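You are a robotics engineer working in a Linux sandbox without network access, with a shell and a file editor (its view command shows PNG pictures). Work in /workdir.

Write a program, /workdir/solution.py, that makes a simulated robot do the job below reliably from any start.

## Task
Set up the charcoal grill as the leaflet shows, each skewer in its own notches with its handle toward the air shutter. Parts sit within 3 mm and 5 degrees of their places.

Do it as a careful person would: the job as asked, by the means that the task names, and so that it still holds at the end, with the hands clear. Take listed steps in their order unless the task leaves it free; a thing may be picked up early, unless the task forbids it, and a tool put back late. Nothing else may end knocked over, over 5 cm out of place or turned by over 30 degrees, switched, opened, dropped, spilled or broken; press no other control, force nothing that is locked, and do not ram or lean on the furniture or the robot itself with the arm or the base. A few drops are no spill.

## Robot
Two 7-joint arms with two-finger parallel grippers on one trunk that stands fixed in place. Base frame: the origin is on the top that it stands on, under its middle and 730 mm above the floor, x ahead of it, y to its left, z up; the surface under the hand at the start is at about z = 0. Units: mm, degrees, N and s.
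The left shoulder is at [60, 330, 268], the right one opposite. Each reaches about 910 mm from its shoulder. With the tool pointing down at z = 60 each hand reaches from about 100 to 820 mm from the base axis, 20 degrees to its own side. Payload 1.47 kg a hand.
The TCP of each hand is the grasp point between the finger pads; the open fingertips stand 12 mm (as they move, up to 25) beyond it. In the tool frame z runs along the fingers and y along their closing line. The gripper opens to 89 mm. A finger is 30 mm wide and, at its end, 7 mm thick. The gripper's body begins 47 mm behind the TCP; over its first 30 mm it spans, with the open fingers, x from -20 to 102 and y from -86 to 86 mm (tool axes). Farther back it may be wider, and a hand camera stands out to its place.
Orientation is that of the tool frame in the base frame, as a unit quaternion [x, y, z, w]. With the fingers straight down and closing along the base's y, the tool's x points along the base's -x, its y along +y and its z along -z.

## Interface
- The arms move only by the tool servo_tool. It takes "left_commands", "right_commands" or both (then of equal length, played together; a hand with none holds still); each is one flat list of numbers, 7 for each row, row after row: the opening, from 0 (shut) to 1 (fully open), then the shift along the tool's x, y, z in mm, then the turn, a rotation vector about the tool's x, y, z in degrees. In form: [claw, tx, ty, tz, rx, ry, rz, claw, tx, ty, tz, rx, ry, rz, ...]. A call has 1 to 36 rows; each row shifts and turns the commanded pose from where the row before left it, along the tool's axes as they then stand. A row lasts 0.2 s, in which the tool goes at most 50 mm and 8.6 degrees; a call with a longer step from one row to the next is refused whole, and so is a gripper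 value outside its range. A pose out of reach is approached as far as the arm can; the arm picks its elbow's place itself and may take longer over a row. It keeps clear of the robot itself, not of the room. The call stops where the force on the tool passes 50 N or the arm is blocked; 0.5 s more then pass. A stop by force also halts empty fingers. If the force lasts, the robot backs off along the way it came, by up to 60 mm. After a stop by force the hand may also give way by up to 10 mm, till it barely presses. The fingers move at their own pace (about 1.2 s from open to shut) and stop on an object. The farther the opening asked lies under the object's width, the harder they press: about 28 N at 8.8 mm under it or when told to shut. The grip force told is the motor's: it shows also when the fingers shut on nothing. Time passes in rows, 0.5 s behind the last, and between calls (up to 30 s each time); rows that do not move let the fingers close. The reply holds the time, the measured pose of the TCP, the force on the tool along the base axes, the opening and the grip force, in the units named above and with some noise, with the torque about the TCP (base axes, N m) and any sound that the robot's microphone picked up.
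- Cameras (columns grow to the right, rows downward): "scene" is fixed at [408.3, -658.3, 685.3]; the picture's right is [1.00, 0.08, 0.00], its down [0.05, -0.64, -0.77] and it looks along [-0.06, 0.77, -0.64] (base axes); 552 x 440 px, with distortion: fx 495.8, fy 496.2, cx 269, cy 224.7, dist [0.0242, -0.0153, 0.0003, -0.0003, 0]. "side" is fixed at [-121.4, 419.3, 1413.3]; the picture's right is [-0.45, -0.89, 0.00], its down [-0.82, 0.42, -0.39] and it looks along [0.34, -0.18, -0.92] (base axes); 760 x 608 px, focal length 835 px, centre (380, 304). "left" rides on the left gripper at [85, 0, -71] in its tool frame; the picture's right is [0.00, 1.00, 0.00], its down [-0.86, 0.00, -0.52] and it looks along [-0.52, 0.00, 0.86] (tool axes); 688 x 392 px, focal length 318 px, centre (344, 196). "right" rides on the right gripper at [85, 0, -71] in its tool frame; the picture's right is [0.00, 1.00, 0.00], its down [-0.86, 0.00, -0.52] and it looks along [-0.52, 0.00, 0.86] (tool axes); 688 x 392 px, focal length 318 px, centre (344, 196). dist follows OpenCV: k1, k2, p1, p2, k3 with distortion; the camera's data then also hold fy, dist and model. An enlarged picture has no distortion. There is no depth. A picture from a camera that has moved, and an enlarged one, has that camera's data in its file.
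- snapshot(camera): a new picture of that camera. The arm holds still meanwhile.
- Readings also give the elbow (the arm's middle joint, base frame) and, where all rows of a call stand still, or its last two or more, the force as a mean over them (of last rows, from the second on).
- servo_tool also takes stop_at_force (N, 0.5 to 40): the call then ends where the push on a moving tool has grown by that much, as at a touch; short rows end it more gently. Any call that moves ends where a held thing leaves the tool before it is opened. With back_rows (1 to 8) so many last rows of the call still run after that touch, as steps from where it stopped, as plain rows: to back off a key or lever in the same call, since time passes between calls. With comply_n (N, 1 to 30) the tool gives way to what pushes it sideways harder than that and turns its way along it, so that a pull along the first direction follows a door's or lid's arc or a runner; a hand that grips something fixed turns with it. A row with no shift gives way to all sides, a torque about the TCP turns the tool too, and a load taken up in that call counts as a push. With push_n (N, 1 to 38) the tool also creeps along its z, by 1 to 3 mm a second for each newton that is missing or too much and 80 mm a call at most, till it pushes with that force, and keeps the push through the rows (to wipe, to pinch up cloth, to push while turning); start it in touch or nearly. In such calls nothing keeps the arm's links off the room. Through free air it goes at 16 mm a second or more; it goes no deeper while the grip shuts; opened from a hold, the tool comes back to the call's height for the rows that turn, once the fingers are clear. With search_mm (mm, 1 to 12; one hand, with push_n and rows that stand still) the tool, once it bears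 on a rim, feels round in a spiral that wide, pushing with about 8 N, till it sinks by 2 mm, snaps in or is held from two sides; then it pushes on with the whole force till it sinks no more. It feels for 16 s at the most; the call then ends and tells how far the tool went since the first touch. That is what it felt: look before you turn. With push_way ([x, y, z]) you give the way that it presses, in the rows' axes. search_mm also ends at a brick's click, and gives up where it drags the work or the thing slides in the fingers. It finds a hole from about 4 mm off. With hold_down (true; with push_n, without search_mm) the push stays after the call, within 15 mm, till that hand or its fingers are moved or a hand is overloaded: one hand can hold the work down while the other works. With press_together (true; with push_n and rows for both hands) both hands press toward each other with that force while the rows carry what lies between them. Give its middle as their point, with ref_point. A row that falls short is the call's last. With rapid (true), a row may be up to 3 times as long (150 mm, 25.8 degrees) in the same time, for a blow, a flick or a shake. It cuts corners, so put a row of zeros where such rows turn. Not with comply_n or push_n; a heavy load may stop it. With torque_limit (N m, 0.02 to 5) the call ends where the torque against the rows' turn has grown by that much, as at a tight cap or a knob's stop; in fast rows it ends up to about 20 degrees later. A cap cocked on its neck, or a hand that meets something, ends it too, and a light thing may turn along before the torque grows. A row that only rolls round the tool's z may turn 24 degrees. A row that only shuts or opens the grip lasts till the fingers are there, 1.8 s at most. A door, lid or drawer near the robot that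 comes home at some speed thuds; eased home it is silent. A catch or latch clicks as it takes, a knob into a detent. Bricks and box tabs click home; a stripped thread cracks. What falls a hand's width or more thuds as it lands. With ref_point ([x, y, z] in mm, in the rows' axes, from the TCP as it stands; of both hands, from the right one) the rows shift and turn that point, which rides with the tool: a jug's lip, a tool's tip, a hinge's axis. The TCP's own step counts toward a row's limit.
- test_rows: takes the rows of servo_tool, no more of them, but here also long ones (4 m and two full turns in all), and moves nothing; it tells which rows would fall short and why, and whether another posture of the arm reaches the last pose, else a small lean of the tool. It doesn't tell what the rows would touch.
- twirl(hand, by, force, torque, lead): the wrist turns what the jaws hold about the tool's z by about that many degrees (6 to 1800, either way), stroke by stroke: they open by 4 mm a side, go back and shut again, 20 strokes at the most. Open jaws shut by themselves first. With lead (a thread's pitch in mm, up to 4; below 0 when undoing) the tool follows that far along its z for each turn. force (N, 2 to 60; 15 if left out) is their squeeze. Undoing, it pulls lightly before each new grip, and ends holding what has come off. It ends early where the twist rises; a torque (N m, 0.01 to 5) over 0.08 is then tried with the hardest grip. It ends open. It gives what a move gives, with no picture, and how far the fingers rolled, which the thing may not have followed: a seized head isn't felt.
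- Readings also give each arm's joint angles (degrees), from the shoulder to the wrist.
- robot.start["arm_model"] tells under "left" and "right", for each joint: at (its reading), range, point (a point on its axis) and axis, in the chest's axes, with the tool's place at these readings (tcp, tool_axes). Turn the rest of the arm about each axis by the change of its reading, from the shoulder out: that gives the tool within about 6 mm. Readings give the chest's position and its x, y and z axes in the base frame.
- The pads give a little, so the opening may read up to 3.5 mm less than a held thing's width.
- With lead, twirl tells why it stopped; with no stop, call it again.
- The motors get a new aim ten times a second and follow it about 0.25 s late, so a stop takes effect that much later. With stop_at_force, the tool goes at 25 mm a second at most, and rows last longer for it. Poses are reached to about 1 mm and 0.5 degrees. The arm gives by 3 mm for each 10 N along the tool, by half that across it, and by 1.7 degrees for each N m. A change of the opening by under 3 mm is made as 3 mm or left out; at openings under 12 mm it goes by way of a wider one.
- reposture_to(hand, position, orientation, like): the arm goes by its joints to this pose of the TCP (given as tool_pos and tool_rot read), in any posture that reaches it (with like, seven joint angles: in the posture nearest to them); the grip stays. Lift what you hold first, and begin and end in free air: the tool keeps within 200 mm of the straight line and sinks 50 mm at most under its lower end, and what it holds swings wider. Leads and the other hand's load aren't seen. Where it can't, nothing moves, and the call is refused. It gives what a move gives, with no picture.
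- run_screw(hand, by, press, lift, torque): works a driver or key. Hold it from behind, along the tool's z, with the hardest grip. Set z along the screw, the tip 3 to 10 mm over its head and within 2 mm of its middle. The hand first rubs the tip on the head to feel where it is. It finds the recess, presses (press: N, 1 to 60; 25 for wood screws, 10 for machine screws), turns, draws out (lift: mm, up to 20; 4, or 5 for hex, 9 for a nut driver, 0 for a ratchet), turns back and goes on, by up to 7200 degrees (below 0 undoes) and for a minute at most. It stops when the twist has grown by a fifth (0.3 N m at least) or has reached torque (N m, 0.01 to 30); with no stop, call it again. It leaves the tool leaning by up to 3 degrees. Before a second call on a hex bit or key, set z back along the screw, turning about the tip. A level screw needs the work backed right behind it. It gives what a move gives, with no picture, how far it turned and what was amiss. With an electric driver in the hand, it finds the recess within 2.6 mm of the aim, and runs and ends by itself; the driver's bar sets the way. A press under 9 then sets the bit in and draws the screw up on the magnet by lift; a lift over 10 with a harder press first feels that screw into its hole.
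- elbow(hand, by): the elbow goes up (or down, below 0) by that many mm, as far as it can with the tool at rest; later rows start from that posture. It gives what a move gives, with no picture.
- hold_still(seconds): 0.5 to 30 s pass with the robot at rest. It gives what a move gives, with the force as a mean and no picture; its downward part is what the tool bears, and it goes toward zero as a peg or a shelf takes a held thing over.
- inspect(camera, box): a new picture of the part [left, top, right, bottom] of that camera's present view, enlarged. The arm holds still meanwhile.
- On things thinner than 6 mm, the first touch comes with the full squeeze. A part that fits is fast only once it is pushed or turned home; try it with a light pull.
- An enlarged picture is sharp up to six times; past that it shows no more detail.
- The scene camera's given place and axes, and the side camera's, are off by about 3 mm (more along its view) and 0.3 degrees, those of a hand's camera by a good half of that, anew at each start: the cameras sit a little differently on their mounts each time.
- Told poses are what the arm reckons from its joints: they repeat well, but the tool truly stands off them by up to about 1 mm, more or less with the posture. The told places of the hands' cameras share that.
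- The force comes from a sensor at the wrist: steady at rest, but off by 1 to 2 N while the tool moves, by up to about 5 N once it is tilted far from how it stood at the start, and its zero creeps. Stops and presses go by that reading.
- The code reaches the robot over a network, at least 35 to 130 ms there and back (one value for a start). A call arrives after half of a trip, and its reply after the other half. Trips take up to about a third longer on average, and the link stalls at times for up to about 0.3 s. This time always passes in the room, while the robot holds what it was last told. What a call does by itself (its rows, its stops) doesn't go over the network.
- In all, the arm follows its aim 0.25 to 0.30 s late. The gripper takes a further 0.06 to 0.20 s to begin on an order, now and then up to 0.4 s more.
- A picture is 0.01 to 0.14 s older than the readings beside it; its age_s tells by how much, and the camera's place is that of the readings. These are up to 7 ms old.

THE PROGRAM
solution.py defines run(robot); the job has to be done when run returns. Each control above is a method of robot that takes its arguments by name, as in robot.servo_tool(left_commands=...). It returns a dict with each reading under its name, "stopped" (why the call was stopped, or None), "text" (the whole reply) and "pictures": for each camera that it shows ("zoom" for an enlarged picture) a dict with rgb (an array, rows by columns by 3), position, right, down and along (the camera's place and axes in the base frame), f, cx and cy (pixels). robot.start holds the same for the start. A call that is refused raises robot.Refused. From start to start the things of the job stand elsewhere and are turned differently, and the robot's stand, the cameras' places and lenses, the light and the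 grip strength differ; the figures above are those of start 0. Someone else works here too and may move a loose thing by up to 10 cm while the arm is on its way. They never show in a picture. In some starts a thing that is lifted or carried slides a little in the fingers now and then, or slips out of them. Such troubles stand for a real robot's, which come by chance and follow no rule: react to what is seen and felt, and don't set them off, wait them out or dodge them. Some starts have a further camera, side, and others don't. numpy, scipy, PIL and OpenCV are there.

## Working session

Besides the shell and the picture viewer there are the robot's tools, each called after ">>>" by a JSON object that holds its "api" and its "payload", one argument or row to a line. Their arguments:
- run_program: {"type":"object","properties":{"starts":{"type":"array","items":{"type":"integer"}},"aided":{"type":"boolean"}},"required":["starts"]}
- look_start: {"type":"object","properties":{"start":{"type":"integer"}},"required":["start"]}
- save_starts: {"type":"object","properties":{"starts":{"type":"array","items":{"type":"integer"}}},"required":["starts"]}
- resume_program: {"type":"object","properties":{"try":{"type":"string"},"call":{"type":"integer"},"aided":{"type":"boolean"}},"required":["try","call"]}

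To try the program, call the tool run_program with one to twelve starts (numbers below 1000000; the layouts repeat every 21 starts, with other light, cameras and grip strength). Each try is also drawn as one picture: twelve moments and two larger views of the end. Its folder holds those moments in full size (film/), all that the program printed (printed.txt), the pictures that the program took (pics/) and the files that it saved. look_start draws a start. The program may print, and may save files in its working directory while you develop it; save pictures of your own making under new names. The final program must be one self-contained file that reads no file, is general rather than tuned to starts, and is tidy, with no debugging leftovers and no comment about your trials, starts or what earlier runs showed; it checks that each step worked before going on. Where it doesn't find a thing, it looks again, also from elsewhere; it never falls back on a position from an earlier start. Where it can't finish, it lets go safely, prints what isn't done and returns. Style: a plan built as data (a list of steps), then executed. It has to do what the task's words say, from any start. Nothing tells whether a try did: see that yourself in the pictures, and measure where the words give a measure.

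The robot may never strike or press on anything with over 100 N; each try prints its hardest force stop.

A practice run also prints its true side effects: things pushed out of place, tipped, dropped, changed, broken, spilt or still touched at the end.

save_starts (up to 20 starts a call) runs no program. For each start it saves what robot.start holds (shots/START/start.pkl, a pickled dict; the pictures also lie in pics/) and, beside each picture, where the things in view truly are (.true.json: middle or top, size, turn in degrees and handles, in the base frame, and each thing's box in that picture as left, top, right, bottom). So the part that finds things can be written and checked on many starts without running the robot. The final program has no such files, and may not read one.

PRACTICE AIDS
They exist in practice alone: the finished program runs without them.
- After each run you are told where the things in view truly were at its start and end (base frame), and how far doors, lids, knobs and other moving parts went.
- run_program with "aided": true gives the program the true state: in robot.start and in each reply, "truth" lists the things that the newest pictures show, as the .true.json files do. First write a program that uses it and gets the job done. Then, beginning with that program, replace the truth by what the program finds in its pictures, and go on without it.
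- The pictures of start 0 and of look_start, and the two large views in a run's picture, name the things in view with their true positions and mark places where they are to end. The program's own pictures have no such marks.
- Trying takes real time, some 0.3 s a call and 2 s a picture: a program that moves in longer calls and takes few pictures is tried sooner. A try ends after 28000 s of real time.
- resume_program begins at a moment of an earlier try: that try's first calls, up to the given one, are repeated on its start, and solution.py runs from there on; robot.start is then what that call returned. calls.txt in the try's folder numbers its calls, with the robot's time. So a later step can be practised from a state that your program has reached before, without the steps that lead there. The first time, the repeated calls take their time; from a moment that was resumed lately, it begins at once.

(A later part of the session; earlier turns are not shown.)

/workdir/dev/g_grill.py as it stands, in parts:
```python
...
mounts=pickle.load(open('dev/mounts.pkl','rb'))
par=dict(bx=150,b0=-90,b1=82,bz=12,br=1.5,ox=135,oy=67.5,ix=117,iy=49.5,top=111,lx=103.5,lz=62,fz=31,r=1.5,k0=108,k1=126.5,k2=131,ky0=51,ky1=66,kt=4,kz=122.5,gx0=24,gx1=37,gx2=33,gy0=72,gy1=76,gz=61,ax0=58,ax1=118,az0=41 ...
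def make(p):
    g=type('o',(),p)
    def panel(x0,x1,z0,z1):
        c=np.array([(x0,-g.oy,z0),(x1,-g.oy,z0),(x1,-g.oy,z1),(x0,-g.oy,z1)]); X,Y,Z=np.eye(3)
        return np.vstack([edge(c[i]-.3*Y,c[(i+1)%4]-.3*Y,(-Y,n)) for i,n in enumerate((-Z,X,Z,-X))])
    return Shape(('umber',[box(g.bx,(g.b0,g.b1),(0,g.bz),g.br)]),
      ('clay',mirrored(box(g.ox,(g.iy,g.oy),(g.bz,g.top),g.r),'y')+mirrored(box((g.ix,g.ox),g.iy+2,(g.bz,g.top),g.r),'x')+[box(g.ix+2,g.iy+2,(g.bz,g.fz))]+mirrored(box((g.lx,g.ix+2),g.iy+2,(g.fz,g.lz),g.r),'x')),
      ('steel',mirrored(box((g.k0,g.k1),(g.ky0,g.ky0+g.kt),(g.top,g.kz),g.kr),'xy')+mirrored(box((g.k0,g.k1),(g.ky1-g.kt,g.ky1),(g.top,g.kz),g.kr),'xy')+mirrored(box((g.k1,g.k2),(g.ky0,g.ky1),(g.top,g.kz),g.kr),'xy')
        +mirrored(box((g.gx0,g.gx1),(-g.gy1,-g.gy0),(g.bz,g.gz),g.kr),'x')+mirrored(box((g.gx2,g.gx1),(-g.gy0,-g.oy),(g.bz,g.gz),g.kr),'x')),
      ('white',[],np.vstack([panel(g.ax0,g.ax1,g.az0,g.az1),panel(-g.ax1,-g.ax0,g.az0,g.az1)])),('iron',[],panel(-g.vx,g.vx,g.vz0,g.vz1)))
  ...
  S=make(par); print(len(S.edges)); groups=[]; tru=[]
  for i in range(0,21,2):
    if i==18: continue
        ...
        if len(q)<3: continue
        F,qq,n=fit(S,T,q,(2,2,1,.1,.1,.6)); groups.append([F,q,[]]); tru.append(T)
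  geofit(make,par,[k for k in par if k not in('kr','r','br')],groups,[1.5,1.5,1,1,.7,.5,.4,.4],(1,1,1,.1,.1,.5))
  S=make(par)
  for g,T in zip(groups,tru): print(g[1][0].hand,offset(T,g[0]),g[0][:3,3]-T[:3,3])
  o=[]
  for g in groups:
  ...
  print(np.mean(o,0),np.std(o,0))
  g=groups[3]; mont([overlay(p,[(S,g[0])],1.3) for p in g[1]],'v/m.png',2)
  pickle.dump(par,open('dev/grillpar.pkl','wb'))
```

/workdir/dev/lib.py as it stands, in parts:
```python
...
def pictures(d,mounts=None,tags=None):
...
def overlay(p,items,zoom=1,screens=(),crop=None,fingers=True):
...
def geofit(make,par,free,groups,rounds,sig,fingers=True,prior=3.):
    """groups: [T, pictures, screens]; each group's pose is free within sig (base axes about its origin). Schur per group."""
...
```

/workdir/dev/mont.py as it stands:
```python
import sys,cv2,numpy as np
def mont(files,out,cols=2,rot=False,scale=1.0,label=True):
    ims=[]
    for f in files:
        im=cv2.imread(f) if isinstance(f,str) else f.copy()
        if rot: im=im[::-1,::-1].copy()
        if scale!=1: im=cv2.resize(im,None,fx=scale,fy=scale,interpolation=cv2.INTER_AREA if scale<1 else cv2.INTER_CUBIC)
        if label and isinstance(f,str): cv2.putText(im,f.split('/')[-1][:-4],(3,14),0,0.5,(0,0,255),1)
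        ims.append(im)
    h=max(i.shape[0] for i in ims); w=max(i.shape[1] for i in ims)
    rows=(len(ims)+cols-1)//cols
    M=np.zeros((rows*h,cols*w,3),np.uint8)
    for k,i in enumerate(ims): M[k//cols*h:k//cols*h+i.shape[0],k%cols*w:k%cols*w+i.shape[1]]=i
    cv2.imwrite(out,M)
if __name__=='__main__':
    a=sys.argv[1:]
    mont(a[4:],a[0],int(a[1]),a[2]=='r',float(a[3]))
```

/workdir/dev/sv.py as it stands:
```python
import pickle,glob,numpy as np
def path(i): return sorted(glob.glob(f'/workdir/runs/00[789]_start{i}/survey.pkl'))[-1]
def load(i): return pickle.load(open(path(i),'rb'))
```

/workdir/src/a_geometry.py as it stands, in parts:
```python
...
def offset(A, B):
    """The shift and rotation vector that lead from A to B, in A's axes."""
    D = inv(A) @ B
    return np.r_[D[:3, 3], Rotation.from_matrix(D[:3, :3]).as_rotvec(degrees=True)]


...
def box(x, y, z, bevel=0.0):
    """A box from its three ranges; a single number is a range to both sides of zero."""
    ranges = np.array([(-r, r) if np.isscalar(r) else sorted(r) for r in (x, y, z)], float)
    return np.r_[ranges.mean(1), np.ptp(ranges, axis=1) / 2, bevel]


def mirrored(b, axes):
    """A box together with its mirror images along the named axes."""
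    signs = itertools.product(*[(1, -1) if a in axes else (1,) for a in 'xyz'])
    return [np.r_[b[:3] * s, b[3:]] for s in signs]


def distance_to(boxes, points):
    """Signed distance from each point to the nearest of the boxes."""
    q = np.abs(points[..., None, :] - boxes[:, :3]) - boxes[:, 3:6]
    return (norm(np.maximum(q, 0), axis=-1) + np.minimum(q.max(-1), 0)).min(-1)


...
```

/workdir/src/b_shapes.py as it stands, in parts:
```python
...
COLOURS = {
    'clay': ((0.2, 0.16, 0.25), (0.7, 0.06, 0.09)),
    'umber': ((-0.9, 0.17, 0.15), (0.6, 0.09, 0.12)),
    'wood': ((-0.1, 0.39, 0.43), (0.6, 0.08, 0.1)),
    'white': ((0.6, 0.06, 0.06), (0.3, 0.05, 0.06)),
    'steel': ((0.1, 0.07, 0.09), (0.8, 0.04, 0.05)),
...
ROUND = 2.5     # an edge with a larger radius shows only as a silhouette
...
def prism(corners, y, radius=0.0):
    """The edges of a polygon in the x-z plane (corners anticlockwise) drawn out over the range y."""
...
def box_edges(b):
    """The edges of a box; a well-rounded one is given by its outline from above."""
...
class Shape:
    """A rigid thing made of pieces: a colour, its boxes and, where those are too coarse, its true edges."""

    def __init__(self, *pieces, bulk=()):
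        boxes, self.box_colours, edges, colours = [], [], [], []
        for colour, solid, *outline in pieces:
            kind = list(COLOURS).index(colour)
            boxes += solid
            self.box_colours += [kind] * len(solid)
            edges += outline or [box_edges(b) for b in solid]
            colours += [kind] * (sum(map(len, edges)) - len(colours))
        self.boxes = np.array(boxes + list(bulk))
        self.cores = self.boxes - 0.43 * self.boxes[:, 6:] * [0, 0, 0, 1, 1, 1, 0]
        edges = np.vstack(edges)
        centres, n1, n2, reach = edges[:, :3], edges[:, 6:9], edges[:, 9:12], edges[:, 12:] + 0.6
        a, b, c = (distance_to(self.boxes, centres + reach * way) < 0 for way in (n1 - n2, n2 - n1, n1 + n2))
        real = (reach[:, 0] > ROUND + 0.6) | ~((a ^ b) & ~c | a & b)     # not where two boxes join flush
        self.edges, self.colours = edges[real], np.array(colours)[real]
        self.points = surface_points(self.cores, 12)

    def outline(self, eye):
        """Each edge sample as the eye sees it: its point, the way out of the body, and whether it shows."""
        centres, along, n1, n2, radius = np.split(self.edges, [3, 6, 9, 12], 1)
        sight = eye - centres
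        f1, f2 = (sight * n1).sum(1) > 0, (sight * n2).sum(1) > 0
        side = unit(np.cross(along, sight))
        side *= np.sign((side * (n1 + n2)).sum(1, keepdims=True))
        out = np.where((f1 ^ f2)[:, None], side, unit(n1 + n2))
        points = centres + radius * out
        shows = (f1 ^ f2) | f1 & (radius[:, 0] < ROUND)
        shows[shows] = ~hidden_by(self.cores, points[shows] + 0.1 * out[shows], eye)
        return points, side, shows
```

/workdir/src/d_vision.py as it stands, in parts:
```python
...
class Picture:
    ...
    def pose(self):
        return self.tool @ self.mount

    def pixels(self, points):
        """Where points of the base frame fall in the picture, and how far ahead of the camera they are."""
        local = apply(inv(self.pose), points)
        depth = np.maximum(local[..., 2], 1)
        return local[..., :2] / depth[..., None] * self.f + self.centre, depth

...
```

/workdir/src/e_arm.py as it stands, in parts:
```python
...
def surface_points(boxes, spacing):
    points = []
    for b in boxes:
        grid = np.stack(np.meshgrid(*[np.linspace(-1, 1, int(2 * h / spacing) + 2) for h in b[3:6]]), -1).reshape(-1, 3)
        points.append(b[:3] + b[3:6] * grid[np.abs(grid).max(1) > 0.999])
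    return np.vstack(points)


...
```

View /workdir/v/m.png

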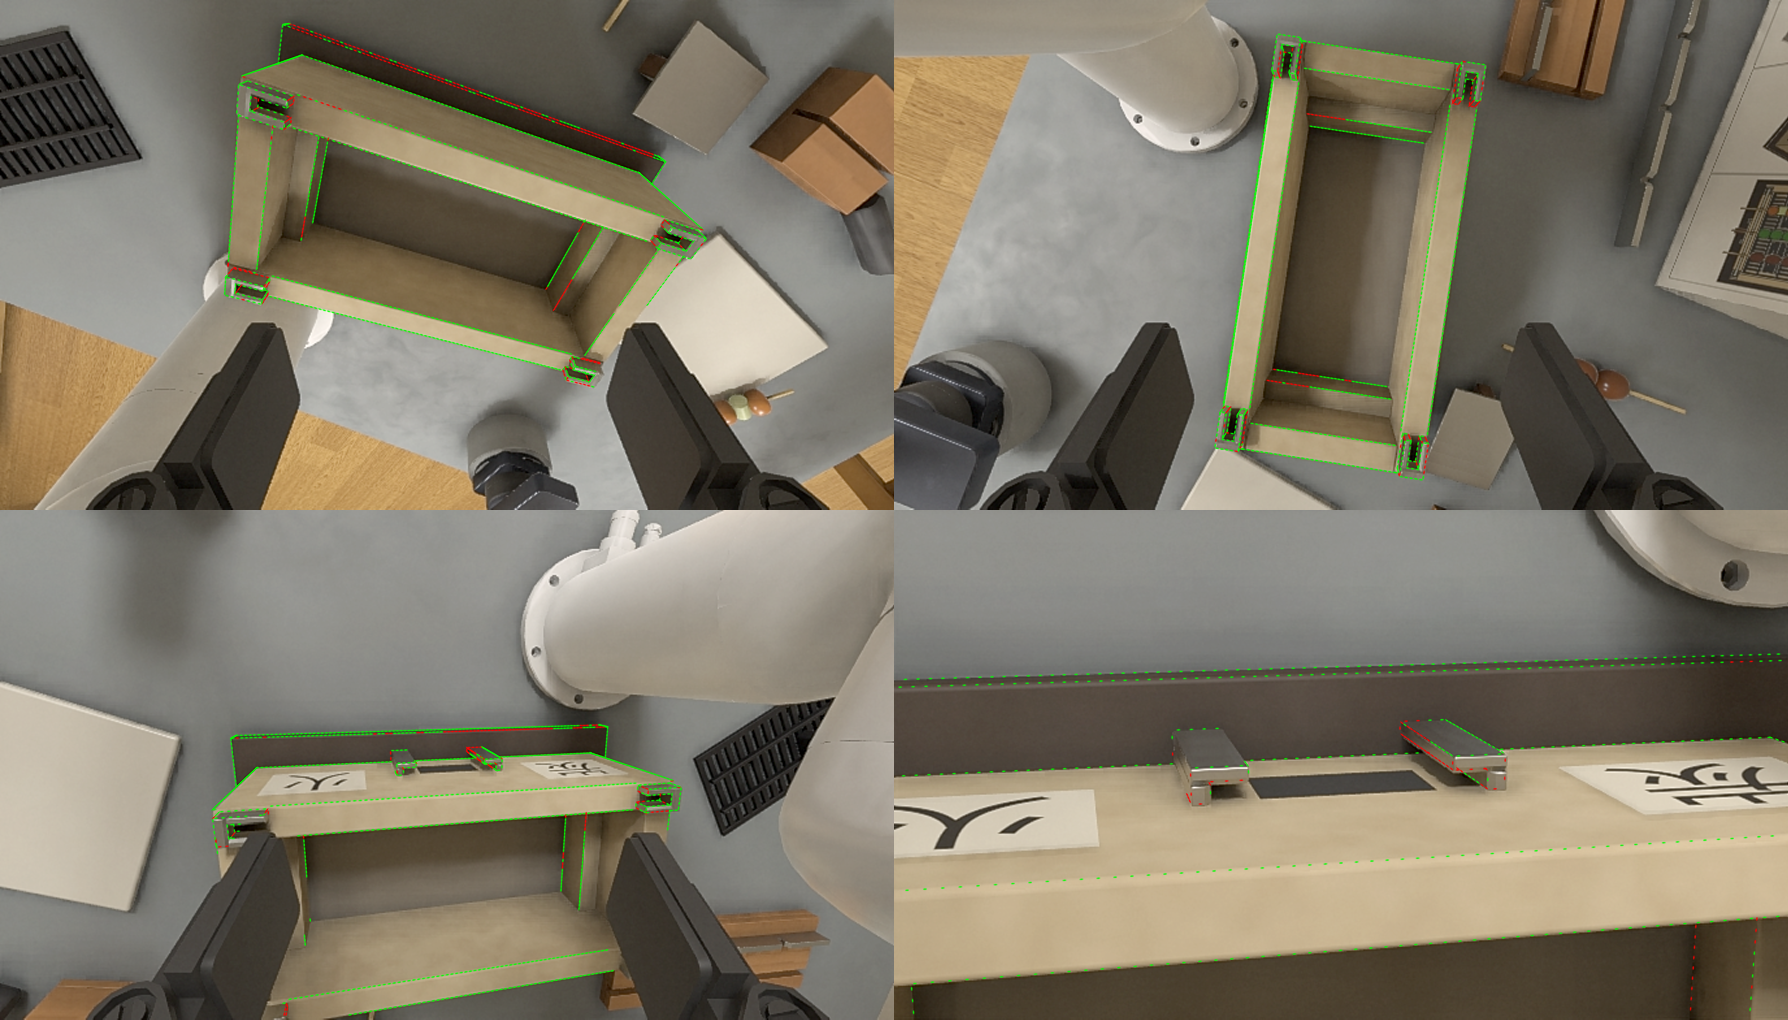

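```bash
cd /workdir; python3 - <<'E'
s=open('src/b_shapes.py').read()
a=s.index("    def __init__(self, *pieces, bulk=()):"); b=s.index("    def outline(self, eye):")
s=s[:a]+'''    def __init__(self, *pieces, bulk=()):
        kinds = [list(COLOURS).index(piece[0]) for piece in pieces]
        self.boxes = np.array([b for piece in pieces for b in piece[1]] + list(bulk))
        self.box_colours = np.repeat(kinds, [len(piece[1]) for piece in pieces])
        self.cores = self.boxes - 0.43 * self.boxes[:, 6:] * [0, 0, 0, 1, 1, 1, 0]
        self.points = surface_points(self.cores, 12)
        edges = [np.vstack(given or [self.without_seams(box_edges(b)) for b in solid]) for _, solid, *given in pieces]
        self.edges, self.colours = np.vstack(edges), np.repeat(kinds, [len(e) for e in edges])

    def without_seams(self, edges):
        """Leaves out the edges that lie inside the thing or where two of its boxes join flush."""
        centres, _, n1, n2, radius = np.split(edges, [3, 6, 9, 12], 1)
        a, b, c = (distance_to(self.boxes, centres + (radius + 0.6) * way) < 0 for way in (n1 - n2, n2 - n1, n1 + n2))
        return edges[(radius[:, 0] > ROUND) | ~((a ^ b) & ~c | a & b)]

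'''+s[b:]
open('src/b_shapes.py','w').write(s)
s=open('dev/g_grill.py').read()
s=s.replace("bz=12,","bz=14,z0=1,").replace("(0,g.bz),g.br","(g.z0,g.bz),g.br").replace("top=111,lx=103.5,lz=62,fz=31","top=112,lx=103,lz=66,fz=35").replace("gz=61","gz=62").replace("k1=126.5,k2=131","k1=126,k2=131.5")
s=s.replace("(2,2,1,.1,.1,.6)","(2,2,.3,.1,.1,.6)").replace("(1,1,1,.1,.1,.5))","(1,1,.03,.1,.1,.5))").replace("    for g,T","XX").replace("  for g,T in zip(groups,tru): print(g[1][0].hand,offset(T,g[0]),g[0][:3,3]-T[:3,3])\n","  print(np.mean([offset(T,g[0]) for g,T in zip(groups,tru)],0))\n")
s=s.replace("[1.5,1.5,1,1,.7,.5,.4,.4]","[2,1.5,1.5,1,1,.7,.5,.4,.4]").replace("not in('kr','r','br')","not in('kr','r','br','bz')").replace("range(0,21,2)","(0,1,3,4,5,7,8,11,12,13,15,17,19,20)")
s=s.replace("g=groups[3]; mont([overlay(p,[(S,g[0])],1.3) for p in g[1]],'v/m.png',2)","mont([overlay(p,[(S,g[0])],1.3) for g in groups[3:12:2] for p in g[1] if 'zoom' in p.tag][:4],'v/m.png',2)")
open('dev/g_grill.py','w').write(s)
E
time dev/py dev/g_grill.py
```

```text
2610
stuck oy
stuck iy
stuck ky0
stuck ky1
stuck oy
stuck iy
stuck ky0
stuck ky1
stuck oy
stuck iy
stuck ky0
stuck ky1
stuck oy
stuck iy
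stuck ky0
stuck ky1
stuck oy
stuck iy
stuck ky0
stuck ky1
stuck oy
stuck iy
stuck ky0
stuck ky1
stuck oy
stuck iy
stuck ky0
stuck ky1
stuck oy
stuck iy
stuck ky0
stuck ky1
stuck oy
stuck iy
stuck ky0
stuck ky1
bx=149.94(0.08) b0=-89.97(0.04) b1=81.79(0.07) z0=3.41(0.26) ox=135.00(0.03) oy=67.50(3.00) ix=116.78(0.04) iy=49.50(3.00) top=112.19(0.03) lx=102.63(0.06) lz=65.84(0.17) fz=35.17(0.21) k0=108.04(0.07) k1=124.95(0.08) k2=131.57(0.07) ky0=51.00(3.00) ky1=66.00(3.00) kt=4.15(0.04) kz=122.47(0.08) gx0=23.78(0.07) gx1=37.12(0.09) gx2=32.32(0.14) gy0=72.70(0.13) gy1=76.23(0.09) gz=61.71(0.37) ax0=57.88(0.07) ax1=118.07(0.16) az0=41.35(0.20) az1=92.27(0.24) vx=20.83(0.10) vz0=37.77(0.34) vz1=59.20(0.38)
quality 0.395 moved mean [ 0.01  0.03  0.    0.01 -0.01  0.  ] sd [0.07 0.05 0.   0.04 0.04 0.02]
[-0.01  0.18  0.31  0.12  0.    0.09]
[  0.04  -0.06  -0.09  -0.01   0.02  -0.     0.44 991.18] [  0.38   0.36   0.33   0.12   0.07   0.06   0.04 177.12]
real	0m51.814s
user	0m50.678s
sys	0m0.929s
```

View /workdir/v/m.png

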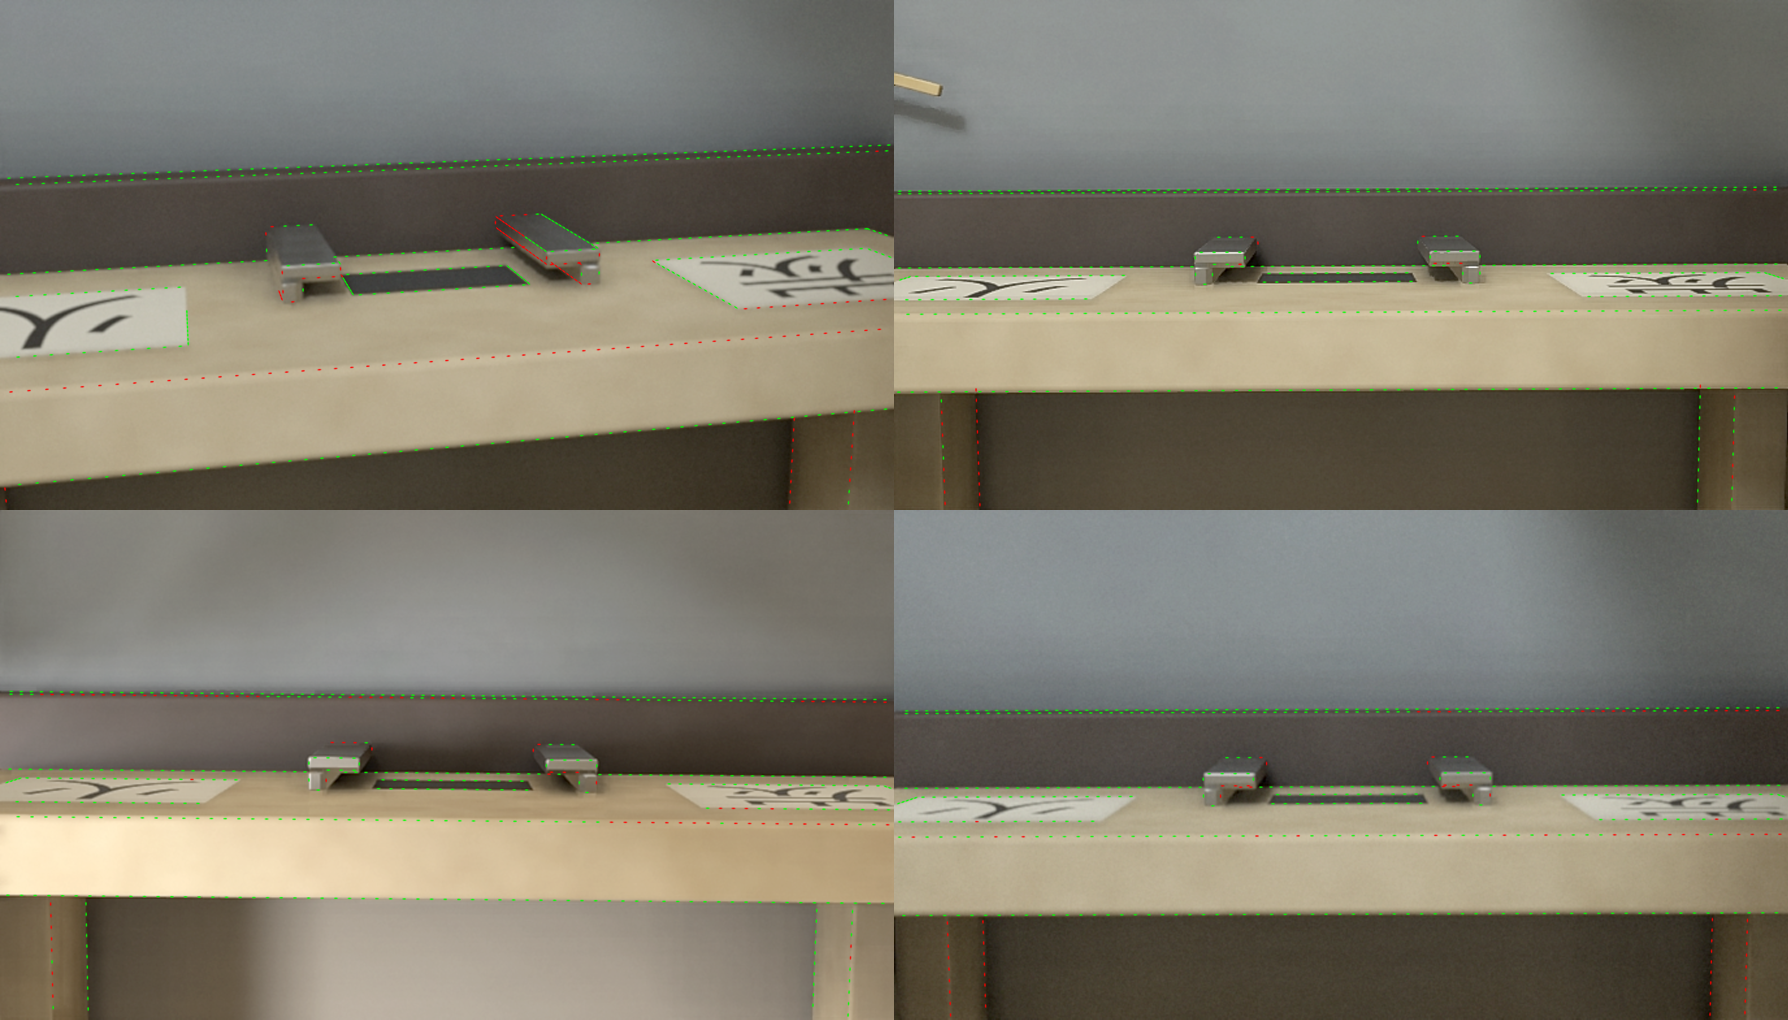

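```bash
cd /workdir; cat > dev/g_parts.py <<'E'
from lib import *
mounts=pickle.load(open('dev/mounts.pkl','rb'))
O=lambda p:type('o',(),p)
def grate(p):
    g=O(p); return Shape(('iron',[box(g.x,g.y,(0,g.t),.8),box(g.kx,g.ky,(g.t,g.kz),1)]+mirrored(box(g.x-1,(g.r0,g.r1),(g.t,g.rz),.8),'y')))
def rail(p):
    g=O(p); top=[(n+s*w,z) for n in (g.n,0,-g.n) for s,w,z in ((1,g.w0,g.h),(1,g.w1,g.z1),(1,g.w1,g.z2),(-1,g.w1,g.z2),(-1,g.w1,g.z1),(-1,g.w0,g.h))]
    return Shape(('steel',[box(g.x,g.y,(0,g.z2),.5)]+[box(r,g.y,(g.z2,g.h),.5) for r in ((-g.x,-g.n-g.w0),(-g.n+g.w0,-g.w0),(g.w0,g.n-g.w0),(g.n+g.w0,g.x))],prism([(-g.x,0),(g.x,0),(g.x,g.h),*top,(-g.x,g.h)],(-g.y,g.y),.4)))
def shutter(p):
    g=O(p); return Shape(('steel',[box(g.x,(1.5-g.t,1.5),(0,g.h),.4)]),('meat',[box(g.kx,(-g.ky,1.5-g.t),(g.k0,g.k1),1.5)]))
def coal(p):
    g=O(p); a=np.radians(np.arange(22.5,360,45)); return Shape(('coal',[box(g.r-1,g.y,g.r-1,6)],prism(np.c_[np.cos(a),np.sin(a)]*g.r/.924,(-g.y,g.y),3)))
def skewer(col,n):
    def f(p):
        g=O(p); return Shape(('bamboo',[box(g.s,(-g.h,g.t),g.s,.6)]),(col,[box(g.r,(y-g.l,y+g.l),g.r,g.b) for y in (np.arange(n)-(n-1)/2)*g.d]),bulk=[box(8,40,8)])
    return f
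def tp(t):
    n=t['name']; c=t['centre']; B=pose(c,z=t['yaw'])
    if 'grate' in n: return B@pose([0,0,-16])
    if 'rail' in n: return B@pose([0,0,-12])
    if 'shutter' in n: return pose(c,x=73,z=t['yaw'])@pose([0,11.5,-46])
    if 'charc' in n: return B@pose(z=90)
    return B@pose([0,14,0])
specs={'iron fire grate':(grate,dict(x=115.01,y=47.51,t=7,kx=8.01,ky=9.01,kz=32,r0=16.2,r1=20.3,rz=11),(1,1,.2,.1,.1,1)),
'notched rail':(rail,dict(x=125.01,y=3.01,h=24.01,n=65.01,w0=6.5,w1=2.6,z1=20.2,z2=16.9),(1,1,.3,.1,.1,1)),
'air shutter':(shutter,dict(x=32.01,t=3.01,h=92.01,kx=7.01,ky=24.5,k0=72,k1=86),(1,1,.3,.5,.5,1)),
'charcoal stick':(coal,dict(r=13.,y=42.2),(1,1,.3,.1,.1,1.5)),
'pepper skewer':(skewer('pepper',4),dict(s=1.8,h=100,t=72.1,r=12.3,l=11,b=9,d=22.5),(1,1,.3,.3,.3,1)),
'meatball skewer':(skewer('meat',3),dict(s=1.8,h=100,t=72.1,r=12.5,l=14.5,b=12,d=30.5),(1,1,.3,.3,.3,1)),
'chicken skewer':(skewer('chicken',3),dict(s=1.8,h=100,t=72.1,r=12.3,l=10,b=8,d=35),(1,1,.3,.3,.3,1))}
G={n:[] for n in specs}
for i in range(21):
    d=sv.load(i); ps=pictures(d,mounts[i],list(specs))
    for n,(mk,par,sig) in specs.items():
        for t in d['truth'][n]:
            if t.get('tilt',0) not in (0,73): continue
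            T=tp(t); q=[p for p in ps if p.tag==n and norm(p.pixels(np.array(t['centre']))[0]-[344,196])<150]
            for p in q: p.tone=p.tone; 
            if q and len(G[n])<14: G[n].append([T,q,[]])
ims=[]
for n,(mk,par,sig) in specs.items():
    print(n,len(G[n])); S=mk(par); T0=[g[0] for g in G[n]]
    for g in G[n]: g[0]=fit(S,g[0],g[1],sig)[0]
    geofit(mk,par,list(par),G[n],[1.5,1,1,.7,.5,.4,.4],sig); S=mk(par)
    o=np.array([offset(a,g[0]) for a,g in zip(T0,G[n])]); print('  vs truth',o.mean(0),o.std(0))
    for g in G[n][1:3]: ims.append(overlay(g[1][0],[(S,g[0])],2 if 'ra' in n else 2.5,crop=(620,330)))
mont(ims,'v/m.png',3)
E
time dev/py dev/g_parts.py | grep -v stuck
```

```text
iron fire grate 14
x=114.74(0.08) y=47.34(0.04) t=5.80(0.12) kx=6.86(0.12) ky=7.90(0.12) kz=33.67(0.41) r0=16.02(0.04) r1=19.90(0.04) rz=11.21(0.13)
quality 0.428 moved mean [ 0.11  0.07  0.02 -0.   -0.01  0.01] sd [0.2  0.35 0.12 0.02 0.01 0.03]
  vs truth [ 0.06  0.   -0.21 -0.02  0.    0.03] [0.39 0.43 0.18 0.04 0.03 0.35]
notched rail 14
x=125.17(0.31) y=3.23(0.05) h=24.10(0.32) n=65.20(0.18) w0=6.37(0.19) w1=2.68(0.16) z1=19.50(0.66) z2=15.25(0.80)
quality 0.382 moved mean [-0.03 -0.07  0.02  0.    0.    0.  ] sd [0.05 0.09 0.05 0.   0.01 0.01]
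  vs truth [ 0.17  0.06  0.07 -0.01  0.    0.04] [0.46 0.46 0.11 0.02 0.   0.36]
air shutter 14
x=32.03(0.07) t=0.18(0.37) h=91.94(0.16) kx=7.01(0.43) ky=24.81(1.94) k0=71.92(2.47) k1=88.45(0.62)
quality 0.351 moved mean [ 0.14  0.05  0.04 -0.02  0.04 -0.01] sd [0.13 0.18 0.05 0.08 0.09 0.13]
  vs truth [ 0.13  0.08  0.07 -0.24 -0.06 -0.04] [0.73 0.14 0.42 0.16 0.3  0.18]
charcoal stick 14
r=13.00(0.10) y=42.29(0.18)
quality 0.433 moved mean [-0.13 -0.    0.01 -0.    0.   -0.05] sd [0.21 0.08 0.02 0.   0.   0.15]
  vs truth [-0.05 -0.07  0.03 -0.    0.   -0.24] [0.77 0.39 0.05 0.   0.   0.47]
pepper skewer 14
s=1.70(0.05) h=100.21(0.37) t=71.80(0.45) r=13.00(0.15) l=11.68(0.36) b=11.24(0.79) d=22.53(0.13)
quality 0.52 moved mean [-0.1  -0.08  0.08 -0.01 -0.01  0.01] sd [0.09 0.08 0.06 0.02 0.03 0.02]
  vs truth [-0.32  0.3   0.13  0.01  0.01 -0.02] [0.53 0.57 0.13 0.08 0.01 0.32]
meatball skewer 14
s=1.69(0.05) h=99.98(0.43) t=72.10(0.38) r=12.36(0.20) l=14.29(0.48) b=13.06(0.96) d=30.17(0.28)
quality 0.508 moved mean [-0.21 -0.03  0.06 -0.01  0.02  0.  ] sd [0.11 0.16 0.08 0.02 0.03 0.04]
  vs truth [ 0.2  -0.1   0.11 -0.06 -0.    0.01] [0.44 0.37 0.17 0.08 0.01 0.32]
chicken skewer 14
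s=1.67(0.05) h=99.86(0.47) t=72.33(0.39) r=13.21(0.22) l=10.80(0.44) b=11.18(1.02) d=35.20(0.24)
quality 0.451 moved mean [-0.1  -0.1   0.09 -0.01  0.01 -0.  ] sd [0.14 0.12 0.07 0.03 0.03 0.03]
  vs truth [ 0.18 -0.27  0.18 -0.06  0.    0.03] [0.57 0.57 0.16 0.08 0.02 0.25]
real	0m14.296s
user	0m12.803s
sys	0m1.334s
```

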